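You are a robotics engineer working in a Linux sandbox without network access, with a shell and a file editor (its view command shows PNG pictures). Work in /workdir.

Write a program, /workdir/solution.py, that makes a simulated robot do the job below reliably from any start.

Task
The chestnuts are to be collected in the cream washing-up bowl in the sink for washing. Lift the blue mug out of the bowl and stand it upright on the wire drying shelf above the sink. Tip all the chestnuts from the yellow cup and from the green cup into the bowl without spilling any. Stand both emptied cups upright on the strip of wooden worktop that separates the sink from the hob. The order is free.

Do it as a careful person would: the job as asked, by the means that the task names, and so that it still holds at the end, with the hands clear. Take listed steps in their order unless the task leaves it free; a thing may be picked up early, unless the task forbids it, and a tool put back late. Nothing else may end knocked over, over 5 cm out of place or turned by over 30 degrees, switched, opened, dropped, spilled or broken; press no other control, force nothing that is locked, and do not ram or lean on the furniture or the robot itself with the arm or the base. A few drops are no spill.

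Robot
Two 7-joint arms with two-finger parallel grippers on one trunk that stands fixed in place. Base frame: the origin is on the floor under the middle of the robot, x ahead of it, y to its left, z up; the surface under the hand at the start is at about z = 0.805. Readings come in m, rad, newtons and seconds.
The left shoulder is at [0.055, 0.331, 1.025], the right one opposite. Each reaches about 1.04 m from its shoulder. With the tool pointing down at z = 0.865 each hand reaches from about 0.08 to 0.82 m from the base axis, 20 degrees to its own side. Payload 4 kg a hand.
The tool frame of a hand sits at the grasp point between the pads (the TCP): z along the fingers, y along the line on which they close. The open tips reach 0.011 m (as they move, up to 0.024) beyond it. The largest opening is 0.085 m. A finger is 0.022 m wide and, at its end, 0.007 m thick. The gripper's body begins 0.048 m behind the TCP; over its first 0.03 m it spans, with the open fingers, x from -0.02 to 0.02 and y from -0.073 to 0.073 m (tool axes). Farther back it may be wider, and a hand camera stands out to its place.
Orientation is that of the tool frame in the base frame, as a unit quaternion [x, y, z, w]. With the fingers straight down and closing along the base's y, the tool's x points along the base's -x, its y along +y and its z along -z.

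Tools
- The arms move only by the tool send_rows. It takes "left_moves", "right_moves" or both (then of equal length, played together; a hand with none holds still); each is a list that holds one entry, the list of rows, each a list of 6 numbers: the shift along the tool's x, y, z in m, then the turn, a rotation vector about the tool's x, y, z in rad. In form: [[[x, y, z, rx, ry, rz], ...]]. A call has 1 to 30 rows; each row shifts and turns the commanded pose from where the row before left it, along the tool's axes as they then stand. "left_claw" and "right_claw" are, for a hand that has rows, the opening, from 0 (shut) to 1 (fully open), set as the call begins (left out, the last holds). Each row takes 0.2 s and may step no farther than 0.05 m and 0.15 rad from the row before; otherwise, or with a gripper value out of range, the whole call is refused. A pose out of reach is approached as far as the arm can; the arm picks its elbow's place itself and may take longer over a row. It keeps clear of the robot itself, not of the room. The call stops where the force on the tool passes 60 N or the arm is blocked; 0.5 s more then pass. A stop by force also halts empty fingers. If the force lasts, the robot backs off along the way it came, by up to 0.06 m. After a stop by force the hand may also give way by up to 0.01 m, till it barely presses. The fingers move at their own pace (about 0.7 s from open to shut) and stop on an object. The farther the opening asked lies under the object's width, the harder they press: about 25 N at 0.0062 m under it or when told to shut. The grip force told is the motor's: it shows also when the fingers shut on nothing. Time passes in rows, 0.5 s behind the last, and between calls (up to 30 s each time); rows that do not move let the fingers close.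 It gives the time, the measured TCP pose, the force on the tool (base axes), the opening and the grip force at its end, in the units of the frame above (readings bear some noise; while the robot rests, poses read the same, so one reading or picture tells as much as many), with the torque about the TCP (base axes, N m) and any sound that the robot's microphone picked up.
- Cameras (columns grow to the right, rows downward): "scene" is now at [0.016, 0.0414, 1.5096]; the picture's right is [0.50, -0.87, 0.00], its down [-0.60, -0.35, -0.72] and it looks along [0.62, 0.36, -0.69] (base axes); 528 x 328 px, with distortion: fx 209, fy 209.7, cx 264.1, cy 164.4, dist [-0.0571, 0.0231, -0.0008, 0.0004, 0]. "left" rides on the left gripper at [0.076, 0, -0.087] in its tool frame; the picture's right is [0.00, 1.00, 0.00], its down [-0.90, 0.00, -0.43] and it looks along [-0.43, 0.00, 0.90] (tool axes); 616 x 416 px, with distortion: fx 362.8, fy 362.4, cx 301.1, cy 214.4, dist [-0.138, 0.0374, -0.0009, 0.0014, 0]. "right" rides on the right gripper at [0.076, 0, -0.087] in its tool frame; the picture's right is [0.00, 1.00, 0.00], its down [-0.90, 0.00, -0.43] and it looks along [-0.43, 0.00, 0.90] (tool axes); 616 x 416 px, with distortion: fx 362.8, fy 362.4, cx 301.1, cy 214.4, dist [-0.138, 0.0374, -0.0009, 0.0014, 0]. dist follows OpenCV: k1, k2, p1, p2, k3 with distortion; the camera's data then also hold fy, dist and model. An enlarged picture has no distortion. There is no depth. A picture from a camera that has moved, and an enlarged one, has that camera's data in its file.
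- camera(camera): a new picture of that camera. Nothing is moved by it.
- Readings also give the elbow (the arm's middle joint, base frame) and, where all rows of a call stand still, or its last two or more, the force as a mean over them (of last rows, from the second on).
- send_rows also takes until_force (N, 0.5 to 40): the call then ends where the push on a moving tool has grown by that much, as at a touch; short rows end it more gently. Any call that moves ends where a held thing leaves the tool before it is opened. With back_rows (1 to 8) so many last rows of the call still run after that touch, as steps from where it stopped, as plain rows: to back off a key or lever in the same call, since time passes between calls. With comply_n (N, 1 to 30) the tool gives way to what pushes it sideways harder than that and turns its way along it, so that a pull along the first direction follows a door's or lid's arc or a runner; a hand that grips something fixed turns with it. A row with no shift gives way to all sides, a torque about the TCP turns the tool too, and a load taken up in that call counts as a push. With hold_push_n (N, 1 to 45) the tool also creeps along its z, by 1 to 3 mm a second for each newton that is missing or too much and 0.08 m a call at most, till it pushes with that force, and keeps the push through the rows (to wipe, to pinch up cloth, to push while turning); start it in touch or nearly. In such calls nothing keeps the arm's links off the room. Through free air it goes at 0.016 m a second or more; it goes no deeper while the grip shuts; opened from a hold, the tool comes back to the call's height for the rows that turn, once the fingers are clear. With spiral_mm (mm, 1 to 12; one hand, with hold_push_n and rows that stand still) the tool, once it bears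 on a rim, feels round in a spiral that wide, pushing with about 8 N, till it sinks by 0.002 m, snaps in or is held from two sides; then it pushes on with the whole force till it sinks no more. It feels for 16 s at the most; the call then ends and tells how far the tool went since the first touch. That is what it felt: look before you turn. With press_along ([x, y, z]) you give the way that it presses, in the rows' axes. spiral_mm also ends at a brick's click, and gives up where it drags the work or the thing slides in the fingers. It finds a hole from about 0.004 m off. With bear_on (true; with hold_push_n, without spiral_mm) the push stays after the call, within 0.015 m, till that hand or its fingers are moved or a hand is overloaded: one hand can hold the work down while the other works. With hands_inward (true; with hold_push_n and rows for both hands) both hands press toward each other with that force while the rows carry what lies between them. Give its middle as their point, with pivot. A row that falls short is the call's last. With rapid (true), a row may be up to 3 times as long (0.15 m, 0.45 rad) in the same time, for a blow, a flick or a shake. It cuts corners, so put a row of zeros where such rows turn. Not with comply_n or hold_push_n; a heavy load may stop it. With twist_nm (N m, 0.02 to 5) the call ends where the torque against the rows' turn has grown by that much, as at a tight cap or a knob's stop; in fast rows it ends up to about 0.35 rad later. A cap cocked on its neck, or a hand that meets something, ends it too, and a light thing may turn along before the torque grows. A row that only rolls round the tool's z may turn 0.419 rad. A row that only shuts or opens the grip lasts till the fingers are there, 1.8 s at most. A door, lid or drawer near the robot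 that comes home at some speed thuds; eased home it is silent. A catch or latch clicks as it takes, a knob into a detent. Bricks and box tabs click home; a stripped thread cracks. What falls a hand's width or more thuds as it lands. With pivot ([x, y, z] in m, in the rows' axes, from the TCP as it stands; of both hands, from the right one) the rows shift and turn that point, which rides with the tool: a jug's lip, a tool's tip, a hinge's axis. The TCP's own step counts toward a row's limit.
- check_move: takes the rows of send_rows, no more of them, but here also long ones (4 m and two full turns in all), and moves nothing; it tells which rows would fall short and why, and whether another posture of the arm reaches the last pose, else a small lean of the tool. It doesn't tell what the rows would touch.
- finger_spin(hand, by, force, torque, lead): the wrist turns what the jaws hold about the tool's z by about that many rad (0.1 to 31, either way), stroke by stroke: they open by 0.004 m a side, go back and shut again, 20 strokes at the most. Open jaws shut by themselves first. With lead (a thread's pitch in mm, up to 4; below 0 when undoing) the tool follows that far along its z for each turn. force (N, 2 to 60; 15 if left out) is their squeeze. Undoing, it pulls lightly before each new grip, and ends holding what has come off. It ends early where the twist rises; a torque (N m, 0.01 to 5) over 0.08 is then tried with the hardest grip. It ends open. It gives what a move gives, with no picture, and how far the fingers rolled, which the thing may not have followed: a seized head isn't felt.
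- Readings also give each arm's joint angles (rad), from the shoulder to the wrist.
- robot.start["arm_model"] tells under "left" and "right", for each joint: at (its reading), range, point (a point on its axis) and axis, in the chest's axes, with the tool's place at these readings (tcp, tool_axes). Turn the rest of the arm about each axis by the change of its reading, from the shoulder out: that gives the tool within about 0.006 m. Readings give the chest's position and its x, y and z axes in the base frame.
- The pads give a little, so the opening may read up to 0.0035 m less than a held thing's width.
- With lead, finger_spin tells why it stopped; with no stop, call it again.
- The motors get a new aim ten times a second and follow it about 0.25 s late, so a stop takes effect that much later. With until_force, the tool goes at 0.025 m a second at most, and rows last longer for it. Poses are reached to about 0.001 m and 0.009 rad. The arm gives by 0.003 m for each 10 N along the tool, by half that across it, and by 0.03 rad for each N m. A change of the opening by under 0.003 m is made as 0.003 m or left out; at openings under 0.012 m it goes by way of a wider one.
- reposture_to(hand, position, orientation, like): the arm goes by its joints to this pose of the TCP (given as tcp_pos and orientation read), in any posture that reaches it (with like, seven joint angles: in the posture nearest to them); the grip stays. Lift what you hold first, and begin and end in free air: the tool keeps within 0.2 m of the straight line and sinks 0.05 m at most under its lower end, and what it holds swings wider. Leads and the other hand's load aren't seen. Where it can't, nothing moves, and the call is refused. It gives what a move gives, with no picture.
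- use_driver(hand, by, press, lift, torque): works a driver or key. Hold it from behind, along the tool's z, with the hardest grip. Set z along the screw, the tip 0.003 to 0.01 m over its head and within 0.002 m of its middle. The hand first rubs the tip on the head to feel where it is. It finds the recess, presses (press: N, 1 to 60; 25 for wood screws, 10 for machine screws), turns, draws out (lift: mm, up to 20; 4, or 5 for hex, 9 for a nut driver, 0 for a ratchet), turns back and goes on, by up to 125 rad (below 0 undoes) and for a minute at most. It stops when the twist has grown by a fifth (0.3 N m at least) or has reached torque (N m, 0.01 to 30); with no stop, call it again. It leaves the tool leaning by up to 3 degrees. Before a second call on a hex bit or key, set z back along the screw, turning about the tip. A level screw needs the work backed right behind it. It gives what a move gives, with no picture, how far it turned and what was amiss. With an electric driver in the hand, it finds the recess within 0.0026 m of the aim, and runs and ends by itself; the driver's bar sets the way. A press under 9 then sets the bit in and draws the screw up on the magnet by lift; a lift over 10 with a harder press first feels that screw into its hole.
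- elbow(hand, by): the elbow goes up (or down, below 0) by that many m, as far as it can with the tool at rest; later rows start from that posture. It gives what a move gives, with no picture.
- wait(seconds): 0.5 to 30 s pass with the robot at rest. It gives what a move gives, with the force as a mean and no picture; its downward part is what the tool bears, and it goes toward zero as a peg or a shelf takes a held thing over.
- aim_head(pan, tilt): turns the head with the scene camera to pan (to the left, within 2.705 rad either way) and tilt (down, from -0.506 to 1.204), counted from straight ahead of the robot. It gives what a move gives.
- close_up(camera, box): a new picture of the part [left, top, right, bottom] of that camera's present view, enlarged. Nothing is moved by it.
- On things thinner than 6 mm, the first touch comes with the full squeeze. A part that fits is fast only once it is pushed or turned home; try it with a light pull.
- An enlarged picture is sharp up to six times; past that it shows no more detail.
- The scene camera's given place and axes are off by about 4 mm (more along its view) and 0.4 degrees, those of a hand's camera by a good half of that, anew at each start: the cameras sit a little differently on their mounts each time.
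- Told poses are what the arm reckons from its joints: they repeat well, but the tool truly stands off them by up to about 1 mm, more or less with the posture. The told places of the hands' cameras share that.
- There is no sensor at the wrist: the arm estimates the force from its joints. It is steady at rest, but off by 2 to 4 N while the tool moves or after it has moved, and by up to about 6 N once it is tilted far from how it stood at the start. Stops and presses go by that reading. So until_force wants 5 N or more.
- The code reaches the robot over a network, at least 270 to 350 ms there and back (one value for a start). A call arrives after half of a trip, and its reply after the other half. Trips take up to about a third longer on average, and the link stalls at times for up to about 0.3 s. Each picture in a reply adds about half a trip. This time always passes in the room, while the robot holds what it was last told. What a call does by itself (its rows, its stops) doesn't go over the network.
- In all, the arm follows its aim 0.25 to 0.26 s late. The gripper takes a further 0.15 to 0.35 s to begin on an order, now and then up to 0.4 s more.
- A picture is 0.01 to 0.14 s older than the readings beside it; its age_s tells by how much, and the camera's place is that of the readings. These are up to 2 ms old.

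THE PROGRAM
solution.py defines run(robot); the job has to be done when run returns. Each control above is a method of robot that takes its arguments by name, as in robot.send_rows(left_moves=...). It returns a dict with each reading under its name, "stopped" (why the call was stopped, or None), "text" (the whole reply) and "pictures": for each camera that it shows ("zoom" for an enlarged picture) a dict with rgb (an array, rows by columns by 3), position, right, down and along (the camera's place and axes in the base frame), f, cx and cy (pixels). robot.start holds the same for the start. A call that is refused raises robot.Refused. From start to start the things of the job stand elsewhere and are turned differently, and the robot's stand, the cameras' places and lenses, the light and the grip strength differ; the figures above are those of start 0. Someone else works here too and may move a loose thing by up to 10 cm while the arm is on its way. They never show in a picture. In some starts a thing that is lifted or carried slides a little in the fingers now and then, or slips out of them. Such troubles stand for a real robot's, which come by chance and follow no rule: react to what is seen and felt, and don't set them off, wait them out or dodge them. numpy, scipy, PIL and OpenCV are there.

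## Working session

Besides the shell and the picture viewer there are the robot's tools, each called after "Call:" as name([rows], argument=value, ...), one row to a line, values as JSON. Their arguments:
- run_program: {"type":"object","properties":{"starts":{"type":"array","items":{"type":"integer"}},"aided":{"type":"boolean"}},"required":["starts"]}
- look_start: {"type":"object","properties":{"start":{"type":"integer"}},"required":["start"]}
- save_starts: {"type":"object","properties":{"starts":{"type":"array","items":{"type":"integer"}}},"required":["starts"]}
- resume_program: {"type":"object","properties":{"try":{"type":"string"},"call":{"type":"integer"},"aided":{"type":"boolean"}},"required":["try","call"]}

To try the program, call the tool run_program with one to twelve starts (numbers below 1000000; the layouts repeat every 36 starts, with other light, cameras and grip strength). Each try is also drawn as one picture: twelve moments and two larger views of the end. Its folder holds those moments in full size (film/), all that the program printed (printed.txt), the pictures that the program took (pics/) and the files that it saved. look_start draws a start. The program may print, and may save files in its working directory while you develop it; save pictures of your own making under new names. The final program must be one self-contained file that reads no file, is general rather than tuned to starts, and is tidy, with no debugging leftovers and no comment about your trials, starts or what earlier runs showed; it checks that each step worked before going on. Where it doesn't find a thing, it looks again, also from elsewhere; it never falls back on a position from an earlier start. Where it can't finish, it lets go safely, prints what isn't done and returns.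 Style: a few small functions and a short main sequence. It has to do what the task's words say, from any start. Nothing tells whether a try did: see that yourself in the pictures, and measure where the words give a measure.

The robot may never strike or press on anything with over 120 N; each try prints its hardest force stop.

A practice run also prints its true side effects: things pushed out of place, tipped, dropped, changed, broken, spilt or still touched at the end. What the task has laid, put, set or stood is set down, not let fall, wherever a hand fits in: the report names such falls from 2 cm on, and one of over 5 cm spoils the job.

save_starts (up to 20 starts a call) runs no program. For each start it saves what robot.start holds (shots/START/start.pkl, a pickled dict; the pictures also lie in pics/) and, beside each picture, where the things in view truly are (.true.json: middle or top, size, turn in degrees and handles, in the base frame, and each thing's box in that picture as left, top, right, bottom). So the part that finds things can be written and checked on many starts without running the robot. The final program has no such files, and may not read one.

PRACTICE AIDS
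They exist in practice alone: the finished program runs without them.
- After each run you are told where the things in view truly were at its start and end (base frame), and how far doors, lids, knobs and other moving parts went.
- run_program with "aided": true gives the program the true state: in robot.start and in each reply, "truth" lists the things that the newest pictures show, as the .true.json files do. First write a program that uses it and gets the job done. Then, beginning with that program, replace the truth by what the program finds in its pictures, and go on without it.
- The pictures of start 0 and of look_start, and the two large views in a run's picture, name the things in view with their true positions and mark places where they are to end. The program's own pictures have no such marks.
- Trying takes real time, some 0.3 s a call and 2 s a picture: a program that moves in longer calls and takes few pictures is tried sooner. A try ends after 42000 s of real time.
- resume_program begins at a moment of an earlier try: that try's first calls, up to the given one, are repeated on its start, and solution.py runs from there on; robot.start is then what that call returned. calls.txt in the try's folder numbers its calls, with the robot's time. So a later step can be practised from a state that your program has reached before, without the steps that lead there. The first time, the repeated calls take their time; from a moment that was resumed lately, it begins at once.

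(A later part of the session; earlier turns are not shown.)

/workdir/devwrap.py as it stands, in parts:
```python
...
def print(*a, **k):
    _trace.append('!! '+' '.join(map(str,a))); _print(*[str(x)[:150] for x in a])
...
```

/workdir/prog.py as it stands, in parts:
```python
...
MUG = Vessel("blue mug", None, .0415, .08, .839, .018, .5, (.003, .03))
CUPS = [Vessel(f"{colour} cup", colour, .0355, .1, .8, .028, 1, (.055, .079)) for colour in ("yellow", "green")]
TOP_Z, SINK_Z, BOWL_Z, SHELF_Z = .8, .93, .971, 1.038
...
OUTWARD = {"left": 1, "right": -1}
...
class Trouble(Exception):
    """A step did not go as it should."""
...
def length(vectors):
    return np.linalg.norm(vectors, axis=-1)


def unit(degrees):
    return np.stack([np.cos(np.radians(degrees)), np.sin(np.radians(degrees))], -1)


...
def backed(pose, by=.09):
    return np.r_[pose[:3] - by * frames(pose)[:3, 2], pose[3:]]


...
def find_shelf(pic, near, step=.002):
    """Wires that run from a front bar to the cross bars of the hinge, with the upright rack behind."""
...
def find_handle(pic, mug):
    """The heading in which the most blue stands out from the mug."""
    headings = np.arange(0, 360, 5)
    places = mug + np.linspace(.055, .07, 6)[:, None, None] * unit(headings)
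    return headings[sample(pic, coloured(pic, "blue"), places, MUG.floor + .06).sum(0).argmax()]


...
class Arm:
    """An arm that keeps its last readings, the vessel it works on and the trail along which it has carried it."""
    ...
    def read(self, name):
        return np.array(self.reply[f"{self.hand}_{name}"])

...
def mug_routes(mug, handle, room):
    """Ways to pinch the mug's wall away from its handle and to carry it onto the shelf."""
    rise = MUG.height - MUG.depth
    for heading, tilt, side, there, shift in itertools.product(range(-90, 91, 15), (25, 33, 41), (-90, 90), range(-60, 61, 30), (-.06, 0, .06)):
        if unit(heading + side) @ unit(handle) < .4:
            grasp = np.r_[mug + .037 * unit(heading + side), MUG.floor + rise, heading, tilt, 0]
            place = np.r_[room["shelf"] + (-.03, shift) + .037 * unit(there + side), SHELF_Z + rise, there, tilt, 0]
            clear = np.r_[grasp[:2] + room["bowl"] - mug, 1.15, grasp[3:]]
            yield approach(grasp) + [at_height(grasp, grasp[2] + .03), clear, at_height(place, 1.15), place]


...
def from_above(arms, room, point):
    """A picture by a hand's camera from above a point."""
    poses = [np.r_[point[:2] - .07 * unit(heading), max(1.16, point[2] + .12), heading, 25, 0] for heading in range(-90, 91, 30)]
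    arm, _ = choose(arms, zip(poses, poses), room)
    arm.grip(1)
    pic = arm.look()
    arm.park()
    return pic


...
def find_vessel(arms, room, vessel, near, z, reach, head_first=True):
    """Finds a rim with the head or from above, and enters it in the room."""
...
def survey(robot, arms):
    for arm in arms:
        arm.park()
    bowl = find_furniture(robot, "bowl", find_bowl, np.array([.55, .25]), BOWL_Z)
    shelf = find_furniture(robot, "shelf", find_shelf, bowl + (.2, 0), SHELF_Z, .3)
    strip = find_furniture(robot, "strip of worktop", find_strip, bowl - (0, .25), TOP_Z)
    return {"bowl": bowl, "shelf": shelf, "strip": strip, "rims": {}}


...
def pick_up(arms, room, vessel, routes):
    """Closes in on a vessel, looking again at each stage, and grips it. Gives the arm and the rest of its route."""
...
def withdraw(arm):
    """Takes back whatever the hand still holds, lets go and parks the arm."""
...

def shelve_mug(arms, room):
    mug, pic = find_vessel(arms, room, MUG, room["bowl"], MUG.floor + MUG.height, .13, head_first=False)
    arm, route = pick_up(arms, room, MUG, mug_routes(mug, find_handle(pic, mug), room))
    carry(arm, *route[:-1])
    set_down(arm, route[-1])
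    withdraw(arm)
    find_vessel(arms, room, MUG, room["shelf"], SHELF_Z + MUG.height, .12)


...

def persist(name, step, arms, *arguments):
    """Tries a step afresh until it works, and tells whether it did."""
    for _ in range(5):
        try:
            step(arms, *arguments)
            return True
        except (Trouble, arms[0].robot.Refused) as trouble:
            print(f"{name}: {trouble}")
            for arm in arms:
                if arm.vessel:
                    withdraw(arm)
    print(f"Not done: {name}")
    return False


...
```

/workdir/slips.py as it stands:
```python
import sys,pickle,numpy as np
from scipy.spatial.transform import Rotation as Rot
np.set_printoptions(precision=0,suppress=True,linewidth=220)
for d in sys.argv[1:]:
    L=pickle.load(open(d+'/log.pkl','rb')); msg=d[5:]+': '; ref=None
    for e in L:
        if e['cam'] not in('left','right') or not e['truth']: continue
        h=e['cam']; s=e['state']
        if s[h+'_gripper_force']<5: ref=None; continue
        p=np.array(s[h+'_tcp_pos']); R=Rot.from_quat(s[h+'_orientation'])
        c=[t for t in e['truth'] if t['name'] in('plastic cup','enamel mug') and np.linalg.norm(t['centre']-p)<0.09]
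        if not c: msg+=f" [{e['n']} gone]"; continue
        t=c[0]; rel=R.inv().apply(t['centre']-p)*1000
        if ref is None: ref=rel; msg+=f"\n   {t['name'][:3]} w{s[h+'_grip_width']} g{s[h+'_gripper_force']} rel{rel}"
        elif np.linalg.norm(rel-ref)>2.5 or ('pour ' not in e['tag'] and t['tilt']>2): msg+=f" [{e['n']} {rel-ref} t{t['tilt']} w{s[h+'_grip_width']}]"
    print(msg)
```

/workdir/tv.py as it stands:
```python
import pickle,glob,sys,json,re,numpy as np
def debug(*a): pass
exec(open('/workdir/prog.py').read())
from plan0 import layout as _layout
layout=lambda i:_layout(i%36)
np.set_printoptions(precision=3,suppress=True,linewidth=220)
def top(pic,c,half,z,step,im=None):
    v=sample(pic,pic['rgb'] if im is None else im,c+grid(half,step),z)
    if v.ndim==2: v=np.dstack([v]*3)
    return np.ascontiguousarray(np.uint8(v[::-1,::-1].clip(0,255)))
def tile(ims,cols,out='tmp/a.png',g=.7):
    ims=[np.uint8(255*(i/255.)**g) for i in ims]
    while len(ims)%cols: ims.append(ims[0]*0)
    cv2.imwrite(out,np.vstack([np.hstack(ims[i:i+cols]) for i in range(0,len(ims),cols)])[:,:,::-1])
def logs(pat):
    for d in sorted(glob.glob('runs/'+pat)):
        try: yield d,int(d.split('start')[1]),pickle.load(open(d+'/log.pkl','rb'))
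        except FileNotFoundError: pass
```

Call:
run_program(starts=[62,38,41,43,44,45,46,47,48,50,51,52], aided=true)

```text
start 62: the program ran to its end; ended at 278 s after 131 calls; force stops 0; side effects: none; picture: runs/008_start62/film.png
truly, at the start (base frame, m): enamel mug middle [0.67, 0.125, 0.879], turned -90.0 degrees; drying shelf top [0.9, 0.105, 1.038], turned -90.0 degrees; plastic cup middle [0.468, -0.226, 0.85], turned -6.0 degrees; washing up bowl middle [0.67, 0.14, 0.903], turned -90.0 degrees; worktop next to the sink top [0.65, -0.17, 0.8], turned -90.0 degrees; plastic cup middle [0.846, -0.212, 0.85], turned 94.0 degrees; dish cloth middle [0.522, 0.126, 0.931], its own corners [[0.518, 0.225, 0.883], [0.515, 0.035, 0.874], [0.532, 0.029, 0.909], [0.527, 0.215, 0.9]], 15% lying open
truly, at the end (base frame, m): enamel mug middle [0.867, 0.168, 1.078], turned -44.0 degrees; drying shelf top [0.9, 0.105, 1.038], turned -90.0 degrees; plastic cup middle [0.525, -0.16, 0.85], turned -9.0 degrees; washing up bowl middle [0.67, 0.14, 0.903], turned -90.0 degrees; worktop next to the sink top [0.65, -0.17, 0.8], turned -90.0 degrees; plastic cup middle [0.734, -0.161, 0.85], turned 110.0 degrees
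truly, parts that move: brass tap spout turns from -15 (shut) to 45 (open) degrees: 3 at the start, 3 to 3 on the way, 3 at the end; brass tap cold handle turns from 0 (shut) to 120 (open) degrees: 0 at the start, 0 to 0 on the way, 0 at the end; brass tap hot handle turns from 0 (shut) to 120 (open) degrees: 0 at the start, 0 to 0 on the way, 0 at the end; kettle lid turns from 0 (shut) to 82 (open) degrees: -0 at the start, -0 to -0 on the way, -0 at the end; sink rail drying shelf turns from 0 (shut) to 88 (open) degrees: -0 at the start, -0 to -0 on the way, -0 at the end; sink rail drying rack slides from -30 (shut) to 0 (open) mm: 0 at the start, 0 to 0 on the way, -0 at the end; sink rail caddy slides from -90 (shut) to 40 (open) mm: -0 at the start, -0 to -0 on the way, -0 at the end; sink rail grater hook slides from -10 (shut) to 10 (open) mm: 0 at the start, 0 to 0 on the way, 0 at the end

start 38: the program ran to its end; ended at 277 s after 131 calls; force stops 0; side effects: none; picture: runs/008_start38/film.png
truly, at the start (base frame, m): enamel mug middle [0.52, 0.425, 0.879], turned -90.0 degrees; drying shelf top [0.75, 0.405, 1.038], turned -90.0 degrees; plastic cup middle [0.389, 0.17, 0.85], turned -44.0 degrees; washing up bowl middle [0.52, 0.44, 0.903], turned -90.0 degrees; worktop next to the sink top [0.5, 0.13, 0.8], turned -90.0 degrees; plastic cup middle [0.571, 0.152, 0.85], turned -103.0 degrees; dish cloth middle [0.372, 0.426, 0.931], its own corners [[0.368, 0.525, 0.883], [0.365, 0.335, 0.874], [0.382, 0.329, 0.909], [0.377, 0.515, 0.9]], 15% lying open
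truly, at the end (base frame, m): enamel mug middle [0.669, 0.351, 1.078], turned -180.0 degrees; drying shelf top [0.75, 0.405, 1.038], turned -90.0 degrees; plastic cup middle [0.39, 0.14, 0.85], turned -28.0 degrees; washing up bowl middle [0.52, 0.44, 0.903], turned -90.0 degrees; worktop next to the sink top [0.5, 0.13, 0.8], turned -90.0 degrees; plastic cup middle [0.542, 0.139, 0.85], turned -103.0 degrees; brass tap spout middle [0.384, 0.93, 1.133], turned to 3.0 degrees (shut -15.0, open 45.0); lid middle [0.428, -0.849, 1.024], turned -105.0 degrees; shutter crank middle [0.668, -0.861, 1.554], turned to -0.0 degrees (shut 0.0, open 2880.0); whisk middle [0.584, -0.68, 0.937], turned -90.0 degrees; pan rail fourth hook middle [0.858, -0.585, 1.29], slid to -0.0 (shut -0.04, open 0.04); wooden spatula middle [0.611, -0.699, 0.961], turned -90.0 degrees; bowl scraper middle [0.638, -0.696, 0.957], turned -90.0 degrees
truly, parts that move: brass tap spout turns from -15 (shut) to 45 (open) degrees: 3 at the start, 3 to 3 on the way, 3 at the end; sink rail drying shelf turns from 0 (shut) to 88 (open) degrees: -0 at the start, -0 to -0 on the way, -0 at the end; sink rail drying rack slides from -30 (shut) to 0 (open) mm: 0 at the start, 0 to 0 on the way, -0 at the end; sink rail grater hook slides from -10 (shut) to 10 (open) mm: 0 at the start, 0 to 0 on the way, 0 at the end; sink rail caddy slides from -90 (shut) to 40 (open) mm: -0 at the start, -0 to -0 on the way, -0 at the end; pan rail first hook slides from -40 (shut) to 40 (open) mm: 0 at the start, 0 to 0 on the way, 0 at the end; pan rail fourth hook slides from -40 (shut) to 40 (open) mm: -0 at the start, -0 to -0 on the way, -0 at the end; pan rail second hook slides from -40 (shut) to 40 (open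) mm: -0 at the start, -0 to -0 on the way, -0 at the end

start 41: the program ran to its end; ended at 277 s after 131 calls; force stops 0; side effects: none; picture: runs/008_start41/film.png
truly, at the start (base frame, m): enamel mug middle [0.57, 0.125, 0.879], turned -90.0 degrees; drying shelf top [0.8, 0.105, 1.038], turned -90.0 degrees; plastic cup middle [0.395, -0.153, 0.85], turned 116.0 degrees; washing up bowl middle [0.57, 0.14, 0.903], turned -90.0 degrees; worktop next to the sink top [0.55, -0.17, 0.8], turned -90.0 degrees; plastic cup middle [0.565, -0.162, 0.85], turned 121.0 degrees; dish cloth middle [0.422, 0.126, 0.931], its own corners [[0.418, 0.225, 0.883], [0.415, 0.035, 0.874], [0.432, 0.029, 0.909], [0.427, 0.215, 0.9]], 15% lying open
truly, at the end (base frame, m): enamel mug middle [0.785, 0.167, 1.078], turned -47.0 degrees; drying shelf top [0.8, 0.105, 1.038], turned -90.0 degrees; plastic cup middle [0.429, -0.17, 0.85], turned 99.0 degrees; washing up bowl middle [0.571, 0.14, 0.903], turned -90.0 degrees; worktop next to the sink top [0.55, -0.17, 0.8], turned -90.0 degrees; plastic cup middle [0.638, -0.169, 0.85], turned 90.0 degrees
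truly, parts that move: brass tap spout turns from -15 (shut) to 45 (open) degrees: 3 at the start, 3 to 3 on the way, 3 at the end; brass tap hot handle turns from 0 (shut) to 120 (open) degrees: 0 at the start, 0 to 0 on the way, 0 at the end; brass tap cold handle turns from 0 (shut) to 120 (open) degrees: 0 at the start, 0 to 0 on the way, 0 at the end; kettle lid turns from 0 (shut) to 82 (open) degrees: -0 at the start, -0 to -0 on the way, -0 at the end; sink rail drying shelf turns from 0 (shut) to 88 (open) degrees: -0 at the start, -0 to -0 on the way, -0 at the end; sink rail drying rack slides from -30 (shut) to 0 (open) mm: 0 at the start, 0 to 0 on the way, -0 at the end; sink rail caddy slides from -90 (shut) to 40 (open) mm: -0 at the start, -0 to -0 on the way, -0 at the end; sink rail grater hook slides from -10 (shut) to 10 (open) mm: 0 at the start, 0 to 0 on the way, 0 at the end

start 43: the program ran to its end; ended at 264 s after 131 calls; force stops 0; side effects: none; picture: runs/008_start43/film.png
truly, at the start (base frame, m): enamel mug middle [0.62, 0.175, 0.879], turned -90.0 degrees; plastic cup middle [0.401, -0.109, 0.85], turned 174.0 degrees; washing up bowl middle [0.62, 0.19, 0.903], turned -90.0 degrees; worktop next to the sink top [0.6, -0.12, 0.8], turned -90.0 degrees; plastic cup middle [0.744, -0.157, 0.85], turned 43.0 degrees; dish cloth middle [0.473, 0.176, 0.931], its own corners [[0.468, 0.274, 0.883], [0.465, 0.085, 0.874], [0.482, 0.079, 0.909], [0.477, 0.265, 0.9]], 15% lying open
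truly, at the end (base frame, m): enamel mug middle [0.822, 0.204, 1.078], turned -42.0 degrees; drying shelf top [0.85, 0.155, 1.038], turned -90.0 degrees; plastic cup middle [0.499, -0.124, 0.85], turned 161.0 degrees; washing up bowl middle [0.62, 0.19, 0.903], turned -90.0 degrees; plastic cup middle [0.711, -0.126, 0.85], turned 58.0 degrees
truly, parts that move: brass tap spout turns from -15 (shut) to 45 (open) degrees: 3 at the start, 3 to 3 on the way, 3 at the end; brass tap hot handle turns from 0 (shut) to 120 (open) degrees: 0 at the start, 0 to 0 on the way, 0 at the end; brass tap cold handle turns from 0 (shut) to 120 (open) degrees: 0 at the start, 0 to 0 on the way, 0 at the end; sink rail drying shelf turns from 0 (shut) to 88 (open) degrees: -0 at the start, -0 to -0 on the way, -0 at the end; sink rail drying rack slides from -30 (shut) to 0 (open) mm: 0 at the start, 0 to 0 on the way, -0 at the end; sink rail caddy slides from -90 (shut) to 40 (open) mm: -0 at the start, -0 to -0 on the way, -0 at the end; sink rail grater hook slides from -10 (shut) to 10 (open) mm: 0 at the start, 0 to 0 on the way, 0 at the end; air fryer power key slides from 0 (shut) to 2 (open) mm: -0 at the start, -0 to -0 on the way, -0 at the end

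start 44: the program ran to its end; ended at 293 s after 131 calls; force stops 0; side effects: none; picture: runs/008_start44/film.png
truly, at the start (base frame, m): enamel mug middle [0.47, 0.175, 0.879], turned -90.0 degrees; drying shelf top [0.7, 0.155, 1.038], turned -90.0 degrees; plastic cup middle [0.321, -0.111, 0.85], turned 144.0 degrees; washing up bowl middle [0.47, 0.19, 0.903], turned -90.0 degrees; worktop next to the sink top [0.45, -0.12, 0.8], turned -90.0 degrees; plastic cup middle [0.642, -0.104, 0.85], turned -73.0 degrees; dish cloth middle [0.323, 0.176, 0.931], its own corners [[0.318, 0.274, 0.883], [0.315, 0.085, 0.874], [0.332, 0.079, 0.909], [0.327, 0.265, 0.9]], 15% lying open; sink rail drying shelf middle [0.685, 0.155, 1.036], turned to -0.0 degrees (shut 0.0, open 88.0)
truly, at the end (base frame, m): enamel mug middle [0.674, 0.211, 1.078], turned -43.0 degrees; drying shelf top [0.7, 0.155, 1.038], turned -90.0 degrees; plastic cup middle [0.415, -0.121, 0.85], turned 128.0 degrees; washing up bowl middle [0.47, 0.19, 0.903], turned -90.0 degrees; worktop next to the sink top [0.45, -0.12, 0.8], turned -90.0 degrees; plastic cup middle [0.594, -0.121, 0.85], turned -74.0 degrees; pan rail third hook middle [0.808, -0.621, 1.287], slid to 0.0 (shut -0.04, open 0.04)
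truly, parts that move: sink rail drying shelf turns from 0 (shut) to 88 (open) degrees: -0 at the start, -0 to -0 on the way, -0 at the end; brass tap spout turns from -15 (shut) to 45 (open) degrees: 3 at the start, 3 to 3 on the way, 3 at the end; brass tap hot handle turns from 0 (shut) to 120 (open) degrees: 0 at the start, 0 to 0 on the way, 0 at the end; brass tap cold handle turns from 0 (shut) to 120 (open) degrees: 0 at the start, 0 to 0 on the way, 0 at the end; pan rail second hook slides from -40 (shut) to 40 (open) mm: -0 at the start, -0 to -0 on the way, -0 at the end; sink rail drying rack slides from -30 (shut) to 0 (open) mm: 0 at the start, 0 to 0 on the way, -0 at the end; sink rail caddy slides from -90 (shut) to 40 (open) mm: -0 at the start, -0 to -0 on the way, -0 at the end; sink rail grater hook slides from -10 (shut) to 10 (open) mm: 0 at the start, 0 to 0 on the way, 0 at the end

start 45: the program ran to its end; ended at 270 s after 131 calls; force stops 0; side effects: none; picture: runs/008_start45/film.png
truly, at the start (base frame, m): enamel mug middle [0.47, 0.475, 0.879], turned -90.0 degrees; drying shelf top [0.7, 0.455, 1.038], turned -90.0 degrees; plastic cup middle [0.272, 0.207, 0.85], turned 63.0 degrees; washing up bowl middle [0.47, 0.49, 0.903], turned -90.0 degrees; worktop next to the sink top [0.45, 0.18, 0.8], turned -90.0 degrees; plastic cup middle [0.437, 0.219, 0.85], turned -142.0 degrees; dish cloth middle [0.323, 0.476, 0.931], its own corners [[0.318, 0.574, 0.883], [0.315, 0.385, 0.874], [0.332, 0.379, 0.909], [0.327, 0.565, 0.9]], 15% lying open
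truly, at the end (base frame, m): enamel mug middle [0.686, 0.397, 1.078], turned -3.0 degrees; drying shelf top [0.7, 0.455, 1.038], turned -90.0 degrees; plastic cup middle [0.595, 0.183, 0.85], turned 26.0 degrees; washing up bowl middle [0.47, 0.49, 0.903], turned -90.0 degrees; worktop next to the sink top [0.45, 0.18, 0.8], turned -90.0 degrees; plastic cup middle [0.352, 0.181, 0.85], turned -127.0 degrees; nook window handle middle [0.487, -0.808, 1.439], turned to 0.0 degrees (shut 0.0, open 90.0); brass tap spout middle [0.334, 0.98, 1.133], turned to 3.0 degrees (shut -15.0, open 45.0); shutter crank middle [0.617, -0.811, 1.554], turned to -0.0 degrees (shut 0.0, open 2880.0); pan rail fourth hook middle [0.807, -0.535, 1.29], slid to -0.0 (shut -0.04, open 0.04); whisk middle [0.534, -0.63, 0.937], turned -90.0 degrees; wooden spatula middle [0.561, -0.649, 0.961], turned -90.0 degrees; serving spoon middle [0.642, -0.647, 0.967], turned -90.0 degrees; bowl scraper middle [0.588, -0.646, 0.957], turned -90.0 degrees; nylon spatula middle [0.615, -0.653, 0.973], turned -90.0 degrees; salt grinder head middle [0.475, -0.685, 0.914], turned to -0.0 degrees (shut 0.0, open 360.0)
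truly, parts that move: brass tap spout turns from -15 (shut) to 45 (open) degrees: 3 at the start, 3 to 3 on the way, 3 at the end; sink rail drying shelf turns from 0 (shut) to 88 (open) degrees: -0 at the start, -0 to -0 on the way, -0 at the end; sink rail drying rack slides from -30 (shut) to 0 (open) mm: 0 at the start, 0 to 0 on the way, -0 at the end; sink rail grater hook slides from -10 (shut) to 10 (open) mm: 0 at the start, 0 to 0 on the way, 0 at the end; sink rail caddy slides from -90 (shut) to 40 (open) mm: -0 at the start, -0 to -0 on the way, -0 at the end; pan rail first hook slides from -40 (shut) to 40 (open) mm: 0 at the start, 0 to 0 on the way, 0 at the end; salt grinder head turns from 0 (shut) to 360 (open) degrees: -0 at the start, -0 to -0 on the way, -0 at the end; pan rail second hook slides from -40 (shut) to 40 (open) mm: -0 at the start, -0 to -0 on the way, -0 at the end

start 46: the program ran to its end; ended at 276 s after 131 calls; force stops 0; side effects: none; picture: runs/008_start46/film.png
truly, at the start (base frame, m): enamel mug middle [0.62, 0.075, 0.879], turned -90.0 degrees; plastic cup middle [0.413, -0.26, 0.85], turned -60.0 degrees; washing up bowl middle [0.62, 0.09, 0.903], turned -90.0 degrees; worktop next to the sink top [0.6, -0.22, 0.8], turned -90.0 degrees; plastic cup middle [0.639, -0.221, 0.85], turned 136.0 degrees; dish cloth middle [0.472, 0.076, 0.931], its own corners [[0.468, 0.175, 0.883], [0.465, -0.015, 0.874], [0.482, -0.021, 0.909], [0.477, 0.165, 0.9]], 15% lying open
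truly, at the end (base frame, m): enamel mug middle [0.839, 0.11, 1.078], turned -44.0 degrees; drying shelf top [0.85, 0.055, 1.038], turned -90.0 degrees; plastic cup middle [0.474, -0.229, 0.85], turned -60.0 degrees; washing up bowl middle [0.62, 0.09, 0.903], turned -90.0 degrees; worktop next to the sink top [0.6, -0.22, 0.8], turned -90.0 degrees; plastic cup middle [0.683, -0.23, 0.85], turned 121.0 degrees
truly, parts that move: brass tap spout turns from -15 (shut) to 45 (open) degrees: 3 at the start, 3 to 3 on the way, 3 at the end; brass tap hot handle turns from 0 (shut) to 120 (open) degrees: 0 at the start, 0 to 0 on the way, 0 at the end; kettle lid turns from 0 (shut) to 82 (open) degrees: -0 at the start, -0 to -0 on the way, -0 at the end; brass tap cold handle turns from 0 (shut) to 120 (open) degrees: 0 at the start, 0 to 0 on the way, 0 at the end; sink rail drying shelf turns from 0 (shut) to 88 (open) degrees: -0 at the start, -0 to -0 on the way, -0 at the end; sink rail drying rack slides from -30 (shut) to 0 (open) mm: 0 at the start, 0 to 0 on the way, -0 at the end; sink rail caddy slides from -90 (shut) to 40 (open) mm: -0 at the start, -0 to -0 on the way, -0 at the end; sink rail grater hook slides from -10 (shut) to 10 (open) mm: 0 at the start, 0 to 0 on the way, 0 at the end

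start 47: the program ran to its end; ended at 289 s after 131 calls; force stops 0; side effects: none; picture: runs/008_start47/film.png
truly, at the start (base frame, m): enamel mug middle [0.52, 0.225, 0.879], turned -90.0 degrees; plastic cup middle [0.495, -0.02, 0.85], turned 125.0 degrees; washing up bowl middle [0.52, 0.24, 0.903], turned -90.0 degrees; worktop next to the sink top [0.5, -0.07, 0.8], turned -90.0 degrees; plastic cup middle [0.674, -0.083, 0.85], turned 125.0 degrees; dish cloth middle [0.373, 0.226, 0.931], its own corners [[0.368, 0.324, 0.883], [0.365, 0.135, 0.874], [0.382, 0.129, 0.909], [0.377, 0.315, 0.9]], 15% lying open; sink rail drying shelf middle [0.735, 0.205, 1.036], turned to -0.0 degrees (shut 0.0, open 88.0)
truly, at the end (base frame, m): enamel mug middle [0.734, 0.268, 1.078], turned -14.0 degrees; drying shelf top [0.75, 0.205, 1.038], turned -90.0 degrees; plastic cup middle [0.43, -0.071, 0.85], turned 138.0 degrees; washing up bowl middle [0.52, 0.24, 0.903], turned -90.0 degrees; plastic cup middle [0.611, -0.074, 0.85], turned 140.0 degrees; pan rail third hook middle [0.858, -0.571, 1.287], slid to 0.0 (shut -0.04, open 0.04)
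truly, parts that move: sink rail drying shelf turns from 0 (shut) to 88 (open) degrees: -0 at the start, -0 to -0 on the way, -0 at the end; brass tap spout turns from -15 (shut) to 45 (open) degrees: 3 at the start, 3 to 3 on the way, 3 at the end; brass tap hot handle turns from 0 (shut) to 120 (open) degrees: 0 at the start, 0 to 0 on the way, 0 at the end; brass tap cold handle turns from 0 (shut) to 120 (open) degrees: 0 at the start, 0 to 0 on the way, 0 at the end; pan rail third hook slides from -40 (shut) to 40 (open) mm: 0 at the start, 0 to 0 on the way, 0 at the end; sink rail drying rack slides from -30 (shut) to 0 (open) mm: 0 at the start, 0 to 0 on the way, -0 at the end; sink rail caddy slides from -90 (shut) to 40 (open) mm: -0 at the start, -0 to -0 on the way, -0 at the end; sink rail grater hook slides from -10 (shut) to 10 (open) mm: 0 at the start, 0 to 0 on the way, 0 at the end

start 48: the program ran to its end; ended at 278 s after 131 calls; force stops 0; side effects: none; picture: runs/008_start48/film.png
truly, at the start (base frame, m): enamel mug middle [0.57, 0.175, 0.879], turned -90.0 degrees; drying shelf top [0.8, 0.155, 1.038], turned -90.0 degrees; plastic cup middle [0.363, -0.149, 0.85], turned -56.0 degrees; washing up bowl middle [0.57, 0.19, 0.903], turned -90.0 degrees; worktop next to the sink top [0.55, -0.12, 0.8], turned -90.0 degrees; plastic cup middle [0.592, -0.067, 0.85], turned -30.0 degrees; dish cloth middle [0.423, 0.176, 0.931], its own corners [[0.418, 0.274, 0.883], [0.415, 0.085, 0.874], [0.432, 0.079, 0.909], [0.427, 0.265, 0.9]], 15% lying open
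truly, at the end (base frame, m): enamel mug middle [0.779, 0.212, 1.078], turned -45.0 degrees; drying shelf top [0.8, 0.155, 1.038], turned -90.0 degrees; plastic cup middle [0.424, -0.12, 0.85], turned -74.0 degrees; washing up bowl middle [0.57, 0.19, 0.903], turned -90.0 degrees; worktop next to the sink top [0.55, -0.12, 0.8], turned -90.0 degrees; plastic cup middle [0.606, -0.124, 0.85], turned -51.0 degrees
truly, parts that move: brass tap spout turns from -15 (shut) to 45 (open) degrees: 3 at the start, 3 to 3 on the way, 3 at the end; brass tap hot handle turns from 0 (shut) to 120 (open) degrees: 0 at the start, 0 to 0 on the way, 0 at the end; brass tap cold handle turns from 0 (shut) to 120 (open) degrees: 0 at the start, 0 to 0 on the way, 0 at the end; sink rail drying shelf turns from 0 (shut) to 88 (open) degrees: -0 at the start, -0 to -0 on the way, -0 at the end; sink rail drying rack slides from -30 (shut) to 0 (open) mm: 0 at the start, 0 to 0 on the way, -0 at the end; sink rail caddy slides from -90 (shut) to 40 (open) mm: -0 at the start, -0 to -0 on the way, -0 at the end; sink rail grater hook slides from -10 (shut) to 10 (open) mm: 0 at the start, 0 to 0 on the way, 0 at the end; pan rail first hook slides from -40 (shut) to 40 (open) mm: 0 at the start, 0 to 0 on the way, 0 at the end

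start 50: the program ran to its end; ended at 267 s after 131 calls; force stops 0; side effects: none; picture: runs/008_start50/film.png
truly, at the start (base frame, m): enamel mug middle [0.67, 0.175, 0.879], turned -90.0 degrees; drying shelf top [0.9, 0.155, 1.038], turned -90.0 degrees; plastic cup middle [0.628, -0.099, 0.85], turned 120.0 degrees; washing up bowl middle [0.67, 0.19, 0.903], turned -90.0 degrees; plastic cup middle [0.756, -0.151, 0.85], turned 74.0 degrees; dish cloth middle [0.523, 0.176, 0.931], its own corners [[0.518, 0.274, 0.883], [0.515, 0.085, 0.874], [0.532, 0.079, 0.909], [0.527, 0.265, 0.9]], 15% lying open
truly, at the end (base frame, m): enamel mug middle [0.887, 0.202, 1.078], turned -33.0 degrees; drying shelf top [0.9, 0.155, 1.038], turned -90.0 degrees; plastic cup middle [0.574, -0.129, 0.85], turned 122.0 degrees; washing up bowl middle [0.67, 0.19, 0.903], turned -90.0 degrees; plastic cup middle [0.754, -0.13, 0.85], turned 76.0 degrees
truly, parts that move: brass tap spout turns from -15 (shut) to 45 (open) degrees: 3 at the start, 3 to 3 on the way, 3 at the end; brass tap hot handle turns from 0 (shut) to 120 (open) degrees: 0 at the start, 0 to 0 on the way, 0 at the end; brass tap cold handle turns from 0 (shut) to 120 (open) degrees: 0 at the start, 0 to 0 on the way, 0 at the end; sink rail drying shelf turns from 0 (shut) to 88 (open) degrees: -0 at the start, -0 to -0 on the way, -0 at the end; sink rail drying rack slides from -30 (shut) to 0 (open) mm: 0 at the start, 0 to 0 on the way, -0 at the end; sink rail caddy slides from -90 (shut) to 40 (open) mm: -0 at the start, -0 to -0 on the way, -0 at the end; sink rail grater hook slides from -10 (shut) to 10 (open) mm: 0 at the start, 0 to 0 on the way, 0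 at the end; pan rail first hook slides from -40 (shut) to 40 (open) mm: 0 at the start, 0 to 0 on the way, 0 at the end

start 51: the program ran to its end; ended at 282 s after 131 calls; force stops 0; side effects: none; picture: runs/008_start51/film.png
truly, at the start (base frame, m): enamel mug middle [0.47, 0.175, 0.879], turned -90.0 degrees; drying shelf top [0.7, 0.155, 1.038], turned -90.0 degrees; plastic cup middle [0.324, -0.095, 0.85], turned -62.0 degrees; washing up bowl middle [0.47, 0.19, 0.903], turned -90.0 degrees; worktop next to the sink top [0.45, -0.12, 0.8], turned -90.0 degrees; plastic cup middle [0.502, -0.09, 0.85], turned 146.0 degrees; dish cloth middle [0.323, 0.176, 0.931], its own corners [[0.318, 0.274, 0.883], [0.315, 0.085, 0.874], [0.332, 0.079, 0.909], [0.327, 0.265, 0.9]], 15% lying open; sink rail drying shelf middle [0.685, 0.155, 1.036], turned to -0.0 degrees (shut 0.0, open 88.0)
truly, at the end (base frame, m): enamel mug middle [0.667, 0.221, 1.078], turned -46.0 degrees; drying shelf top [0.7, 0.155, 1.038], turned -90.0 degrees; plastic cup middle [0.322, -0.11, 0.85], turned -63.0 degrees; washing up bowl middle [0.47, 0.19, 0.903], turned -90.0 degrees; worktop next to the sink top [0.45, -0.12, 0.8], turned -90.0 degrees; plastic cup middle [0.502, -0.11, 0.85], turned 144.0 degrees; pan rail third hook middle [0.808, -0.621, 1.287], slid to 0.0 (shut -0.04, open 0.04)
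truly, parts that move: sink rail drying shelf turns from 0 (shut) to 88 (open) degrees: -0 at the start, -0 to -0 on the way, -0 at the end; brass tap spout turns from -15 (shut) to 45 (open) degrees: 3 at the start, 3 to 3 on the way, 3 at the end; brass tap hot handle turns from 0 (shut) to 120 (open) degrees: 0 at the start, 0 to 0 on the way, 0 at the end; brass tap cold handle turns from 0 (shut) to 120 (open) degrees: 0 at the start, 0 to 0 on the way, 0 at the end; pan rail second hook slides from -40 (shut) to 40 (open) mm: -0 at the start, -0 to -0 on the way, -0 at the end; sink rail drying rack slides from -30 (shut) to 0 (open) mm: 0 at the start, 0 to 0 on the way, -0 at the end; sink rail caddy slides from -90 (shut) to 40 (open) mm: -0 at the start, -0 to -0 on the way, -0 at the end; sink rail grater hook slides from -10 (shut) to 10 (open) mm: 0 at the start, 0 to 0 on the way, 0 at the end

start 52: the program ran to its end; ended at 275 s after 131 calls; force stops 0; side effects: none; picture: runs/008_start52/film.png
truly, at the start (base frame, m): enamel mug middle [0.67, 0.075, 0.879], turned -90.0 degrees; drying shelf top [0.9, 0.055, 1.038], turned -90.0 degrees; plastic cup middle [0.489, -0.241, 0.85], turned 150.0 degrees; washing up bowl middle [0.67, 0.09, 0.903], turned -90.0 degrees; worktop next to the sink top [0.65, -0.22, 0.8], turned -90.0 degrees; plastic cup middle [0.762, -0.219, 0.85], turned -71.0 degrees; dish cloth middle [0.523, 0.076, 0.931], its own corners [[0.518, 0.174, 0.883], [0.515, -0.015, 0.874], [0.532, -0.021, 0.909], [0.527, 0.165, 0.9]], 15% lying open
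truly, at the end (base frame, m): enamel mug middle [0.865, 0.103, 1.078], turned -66.0 degrees; drying shelf top [0.9, 0.055, 1.038], turned -90.0 degrees; plastic cup middle [0.519, -0.229, 0.85], turned 133.0 degrees; washing up bowl middle [0.67, 0.09, 0.903], turned -90.0 degrees; worktop next to the sink top [0.65, -0.22, 0.8], turned -90.0 degrees; plastic cup middle [0.728, -0.23, 0.85], turned -70.0 degrees
truly, parts that move: brass tap spout turns from -15 (shut) to 45 (open) degrees: 3 at the start, 3 to 3 on the way, 3 at the end; brass tap cold handle turns from 0 (shut) to 120 (open) degrees: 0 at the start, 0 to 0 on the way, 0 at the end; kettle lid turns from 0 (shut) to 82 (open) degrees: -0 at the start, -0 to -0 on the way, -0 at the end; brass tap hot handle turns from 0 (shut) to 120 (open) degrees: 0 at the start, 0 to 0 on the way, 0 at the end; sink rail drying shelf turns from 0 (shut) to 88 (open) degrees: -0 at the start, -0 to -0 on the way, -0 at the end; sink rail drying rack slides from -30 (shut) to 0 (open) mm: 0 at the start, 0 to 0 on the way, -0 at the end; sink rail caddy slides from -90 (shut) to 40 (open) mm: -0 at the start, -0 to -0 on the way, -0 at the end; sink rail grater hook slides from -10 (shut) to 10 (open) mm: 0 at the start, 0 to 0 on the way, 0 at the end
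```

```bash
cd /workdir && cat > stats.py <<'E'
exec(open('/workdir/tv.py').read())
np.set_printoptions(precision=0,suppress=True,linewidth=220)
ims=[]
for d,i,L in logs(sys.argv[1]):
    B,c=layout(i); T=open(d+'/trace.txt').read()
    pk=lambda n:[(np.array(list(map(float,m[0].split()))),float(m[1]),float(m[2])) for m in re.findall(n+r' peak \[(.*?)\] (\S+) (\S+)',T)]
    sh=pk('find_shelf')[0]; st=pk('find_strip')[0]; rims=pk('find_rim')
    sc=[[float(x) for x in re.findall(r'score (\S+) min (\S+)',l)[0]] for l in T.splitlines() if ' score ' in l]
    plans=[];prev=False
    for l in T.splitlines():
        m=re.search(r'(left|right) \d+ score (\S+) min (\S+)',l)
        if m:
            v=(float(m[2]),m[1][0],float(m[3]))
            if prev: plans[-1]=max(plans[-1],v)
            else: plans.append(v)
        prev=bool(m)
    print(i,'shelf',(sh[0]-B-(.23,-.035))*1e3,sh[1],'strip',(st[0]-B-(-.02,-.31))*1e3,st[1],'bowl',[p[1] for p in pk('find_bowl')],'rim min',min(p[1] for p in rims if p[2]>.5),min(p[1] for p in rims if p[2]<.5),'brown',re.findall(r'brown (\S+)',T),'plan',' '.join(f'{p[1]}{p[2]:.1f}' for p in plans),'ref',T.count('refused'),'!!',T.count('!!'))
    h=[e for e in L if e['cam']=='zoom'][-1]; ims.append(top(h['pic'],B+(0,-.12),.3,.86,.002)[30:270])
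tile(ims,6)
E
python3 stats.py '008*'; python3 slips.py runs/008* | cut -c1-200 | grep "\[[0-9]* \[" | head -40
```

```text
38 shelf [-36.   4.] 0.39 strip [-4.  7.] 0.96 bowl [0.63, 0.61, 0.63] rim min 0.77 0.6 brown ['0.0', '0.0'] plan l3.9 l2.0 r1.6 r1.6 r2.9 r1.7 r1.7 r3.1 ref 0 !! 0
41 shelf [ 7. 10.] 0.45 strip [15. -1.] 0.93 bowl [0.69, 0.68, 0.7] rim min 0.76 0.6 brown ['0.0', '0.0'] plan l3.7 l2.3 r1.9 r1.9 r3.0 r1.9 r1.9 r3.4 ref 0 !! 0
43 shelf [-9. -4.] 0.42 strip [ 5. -7.] 0.91 bowl [0.66, 0.66, 0.69] rim min 0.72 0.58 brown ['0.0', '0.0'] plan l3.6 l1.9 r1.9 r1.9 r3.1 r1.9 r1.9 r3.2 ref 0 !! 0
44 shelf [-7.  6.] 0.42 strip [ 9. -1.] 0.96 bowl [0.75, 0.77, 0.77] rim min 0.75 0.55 brown ['0.0', '0.0'] plan l3.5 l2.3 r1.9 r1.9 r2.7 r1.9 r1.9 r2.8 ref 0 !! 0
45 shelf [-1.  2.] 0.38 strip [ 7. -1.] 0.97 bowl [0.71, 0.67, 0.7] rim min 0.76 0.57 brown ['0.0', '0.0'] plan l3.7 l2.6 r1.6 r1.5 r2.4 r1.4 r1.4 r2.7 ref 0 !! 0
46 shelf [6. 0.] 0.44 strip [  8. -11.] 0.77 bowl [0.7, 0.71, 0.71] rim min 0.74 0.62 brown ['0.0', '0.0'] plan l3.6 l1.1 r1.9 r1.9 r3.3 r1.9 r1.9 r3.3 ref 0 !! 0
47 shelf [-0.  6.] 0.45 strip [ 6. -3.] 0.95 bowl [0.75, 0.76, 0.75] rim min 0.76 0.58 brown ['0.0', '0.0'] plan l3.9 l2.5 r1.1 r1.9 r3.3 r1.9 r1.8 r2.9 ref 0 !! 0
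48 shelf [-1.  5.] 0.44 strip [11. -2.] 0.89 bowl [0.72, 0.72, 0.73] rim min 0.79 0.57 brown ['0.0', '0.0'] plan l3.7 l2.3 r1.9 r1.8 r3.3 r1.1 r1.8 r3.4 ref 0 !! 0
50 shelf [-12.  -9.] 0.42 strip [ -0. -10.] 0.89 bowl [0.66, 0.7, 0.71] rim min 0.74 0.64 brown ['0.0', '0.0'] plan l3.4 l0.9 r1.6 r2.0 r2.9 r1.9 r1.9 r2.8 ref 0 !! 0
51 shelf [-13.  16.] 0.42 strip [ 7. 13.] 0.97 bowl [0.74, 0.74, 0.74] rim min 0.79 0.57 brown ['0.0', '0.0'] plan l3.5 l2.1 r1.8 r1.9 r2.8 r2.1 r2.1 r3.0 ref 0 !! 0
52 shelf [-10.  -3.] 0.42 strip [  4. -10.] 0.84 bowl [0.66, 0.69, 0.67] rim min 0.76 0.63 brown ['0.0', '0.0'] plan l3.3 l0.9 r1.9 r1.9 r3.2 r1.9 r1.9 r3.1 ref 0 !! 0
62 shelf [-13.   8.] 0.39 strip [9. 9.] 0.82 bowl [0.62, 0.63, 0.64] rim min 0.67 0.57 brown ['0.0', '0.0'] plan l3.4 l1.4 r1.9 r1.9 r2.9 r1.9 r1.9 r2.9 ref 0 !! 0
   ena w0.0084 g28.5 rel[-24.  36.  15.] [25 [ 0. -0.  0.] t3 w0.0084]
   pla w0.0705 g29.0 rel[-19.  -0.  15.] [64 [1. 1. 0.] t129 w0.0705]
   pla w0.0713 g28.8 rel[-18.   1.  15.] [110 [ 0. -1.  0.] t130 w0.0713]
   pla w0.0707 g30.8 rel[-19.  -1.  15.] [64 [-2.  2. -1.] t129 w0.0707]
   pla w0.0711 g30.8 rel[-19.  -1.  13.] [110 [-1.  2. -0.] t129 w0.0711]
   pla w0.0713 g25.7 rel[-21.  -0.  18.] [64 [-0. -1. -0.] t130 w0.0713]
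   pla w0.0696 g25.7 rel[-18.   1.  14.] [110 [ 0. -1.  0.] t129 w0.0696]
   pla w0.07 g41.1 rel[-19.   0.  13.] [64 [-0. -1.  0.] t129 w0.07]
   pla w0.0704 g40.9 rel[-19.   0.  11.] [110 [-1. -2.  1.] t129 w0.0704]
   ena w0.0088 g19.4 rel[-1. 47. 27.] [25 [ 0. -0.  1.] t3 w0.0084] [27 [3. 1. 0.] t5 w0.0076]
   pla w0.0712 g19.8 rel[-21.   2.  18.] [57 [ 0. -1. -0.] t3 w0.0712] [61 [ 0. -1.  0.] t3 w0.0712] [64 [-0. -0. -0.] t128 w0.0712]
   pla w0.07 g19.5 rel[-19.  -0.  13.] [110 [ 6.  1. -3.] t132 w0.0684] [114 [ 5.  2. -3.] t5 w0.0684] [115 [ 7.  2. -4.] t5 w0.0684] [117 [10.  1. -4.] t6 w0.068] [119 [ 9.  1. -5.] t6 w0.068]
   ena w0.0109 g33.6 rel[-9. 45. 27.] [25 [-0.  1.  1.] t7 w0.0109] [27 [-1. -0.  0.] t7 w0.0109]
   pla w0.07 g33.5 rel[-18.  -1.  14.] [64 [-1.  0.  0.] t129 w0.07]
   pla w0.0709 g33.4 rel[-18.  -1.  12.] [110 [0. 1. 0.] t129 w0.0709]
   pla w0.0707 g38.7 rel[-17.   0.  14.] [64 [-0. -0. -0.] t129 w0.0707]
   pla w0.0696 g39.0 rel[-19.  -0.  12.] [110 [-0.  2. -1.] t130 w0.0696]
   ena w0.0108 g21.4 rel[-6. 46. 27.] [25 [-0. -0.  0.] t4 w0.0108] [27 [ 1. -1. -1.] t4 w0.0108]
   pla w0.0705 g20.8 rel[-19.  -1.  12.] [64 [-2.  1. -0.] t129 w0.0699] [71 [ 4.  0. -0.] t2 w0.0692] [73 [ 4.  0. -0.] t2 w0.0692]
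   pla w0.0709 g21.1 rel[-20.  -1.  10.] [110 [-1.  3.  1.] t129 w0.0699]
   ena w0.0143 g31.8 rel[-12.  47.  19.] [25 [ 6. -0. 17.] t14 w0.0084] [27 [ 7. -1. 19.] t18 w0.0079]
   pla w0.0719 g31.6 rel[-27.  -2.  16.] [64 [1. 1. 1.] t130 w0.0719] [71 [2. 1. 2.] t1 w0.0715]
   pla w0.0713 g32.2 rel[-21.  -1.  10.] [110 [1. 1. 1.] t129 w0.0713] [117 [ 3. -0.  1.] t1 w0.0704] [119 [3. 0. 1.] t1 w0.0704]
   pla w0.0703 g38.6 rel[-20.   0.  11.] [64 [ 0.  0. -1.] t129 w0.0703]
   pla w0.0708 g37.3 rel[-21.   1.  10.] [110 [ 0. -1.  1.] t129 w0.0708]
   ena w0.0139 g26.9 rel[-15.  48.  23.] [25 [ 0. -1.  0.] t5 w0.0139] [27 [-0. -0.  1.] t4 w0.0139]
   pla w0.0703 g26.9 rel[-18.  -0.  12.] [64 [1. 0. 0.] t128 w0.0703]
   pla w0.0696 g27.2 rel[-20.  -1.  12.] [110 [ 2.  1. -0.] t129 w0.0696]
   ena w0.0136 g38.9 rel[-10.  44.  24.] [25 [-0.  1.  1.] t4 w0.0136] [27 [ 1.  0. -0.] t4 w0.0136]
   pla w0.0704 g38.7 rel[-19.  -0.  13.] [64 [2. 0. 0.] t129 w0.0704] [69 [ 3. -0. -1.] t1 w0.0693] [71 [2. 1. 0.] t1 w0.0693] [73 [ 3. -0. -1.] t1 w0.0693]
   pla w0.0695 g38.8 rel[-19.   1.  12.] [110 [ 1. -1.  0.] t129 w0.0695] [114 [ 4. -0. -1.] t2 w0.0693] [115 [ 4. -0. -1.] t2 w0.0693] [117 [ 4.  0. -1.] t2 w0.0693] [119 [ 3.  0. -2.] t2 w0.0693]
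```

View /workdir/tmp/a.png

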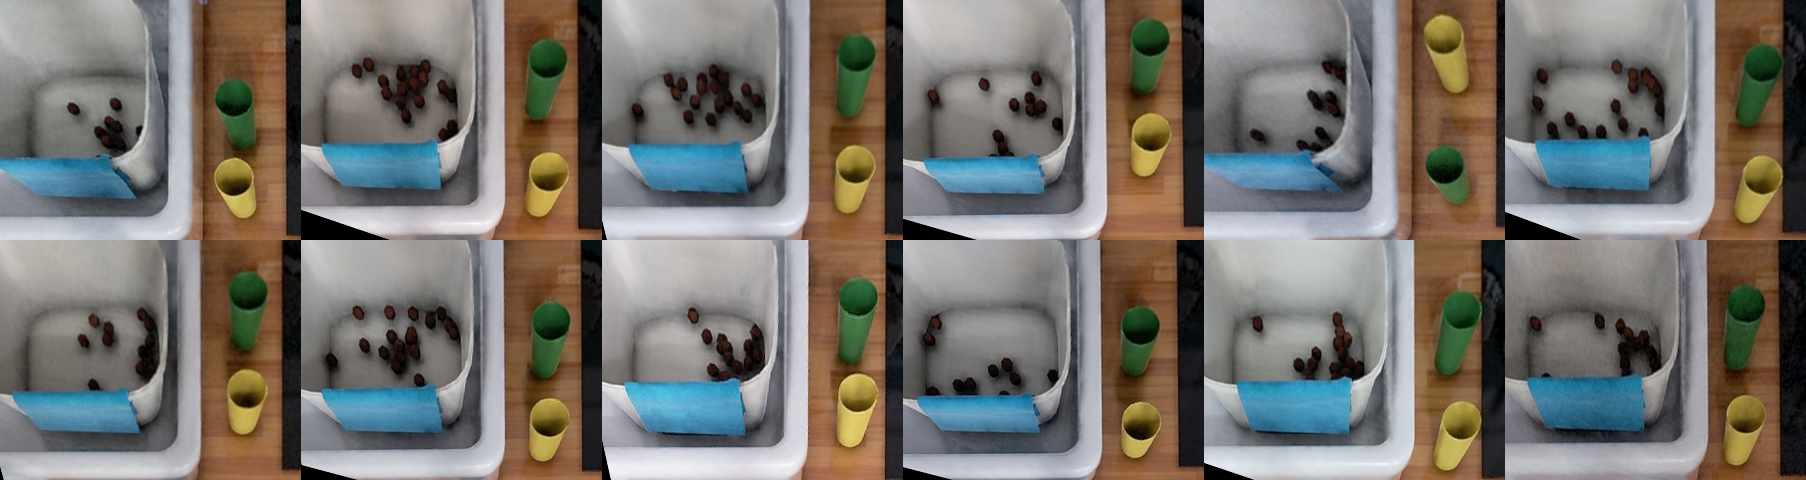

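```bash
cd /workdir && python3 - <<'E'
s=open('prog.py').read()
def rep(a,b):
    global s
    assert s.count(a)==1,(s.count(a),a); s=s.replace(a,b)
rep('''    poses = [np.r_[point[:2] - .07 * unit(heading), max(1.16, point[2] + .12), heading, 25, 0] for heading in range(-90, 91, 30)]
''','''    poses = [backed(np.r_[point, heading, 20 if point[2] < 1 else 45, 0], .27) for heading in range(-45, 46, 15)]
''')
rep('''    return {"bowl": bowl, "shelf": shelf, "strip": strip, "rims": {}}
''','''    room = {"bowl": bowl, "shelf": shelf, "strip": strip, "rims": {}}
    closer = find_shelf(from_above(arms, room, np.r_[shelf, SHELF_Z]), shelf)
    if closer is not None and length(closer - shelf) < .07:
        room["shelf"] = closer
    return room
''')
rep('room["shelf"] + (-.03, shift)','room["shelf"] + (-.025, shift)')
rep('''def shelve_mug(arms, room):
    mug, pic = find_vessel(arms, room, MUG, room["bowl"], MUG.floor + MUG.height, .13, head_first=False)
    arm, route = pick_up(arms, room, MUG, mug_routes(mug, find_handle(pic, mug), room))''','''def shelve_mug(arms, room, mug):
    place, pic = find_vessel(arms, room, mug, room["bowl"], mug.floor + mug.height, .13, head_first=False)
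    arm, route = pick_up(arms, room, mug, mug_routes(place, find_handle(pic, place), room))''')
rep('find_vessel(arms, room, MUG, room["shelf"], SHELF_Z + MUG.height, .12)','find_vessel(arms, room, mug, room["shelf"], SHELF_Z + mug.height, .13)')
s=s[:s.index('def persist')]+'''def persist(step, arms, room, vessel):
    """Tries a step afresh until it works."""
    for _ in range(6):
        try:
            return step(arms, room, vessel)
        except Trouble as trouble:
            print(f"{vessel.name}: {trouble}")
            for arm in arms:
                if arm.vessel:
                    withdraw(arm)
    raise Trouble("every attempt failed")


def run(robot):
    arms = [Arm(robot, hand) for hand in OUTWARD]
    undone = [MUG, *CUPS]
    try:
        room = survey(robot, arms)
        while undone:
            persist(shelve_mug if undone[0] is MUG else empty_cup, arms, room, undone[0])
            undone.pop(0)
    except (Trouble, robot.Refused) as trouble:
        print(f"Stopped, as {trouble}. Not done: {', '.join(vessel.name for vessel in undone)}")
'''
open('prog.py','w').write(s)
E
cat prog.py devwrap.py > solution.py; python3 -c "import solution"
```

```text
(no output)
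```

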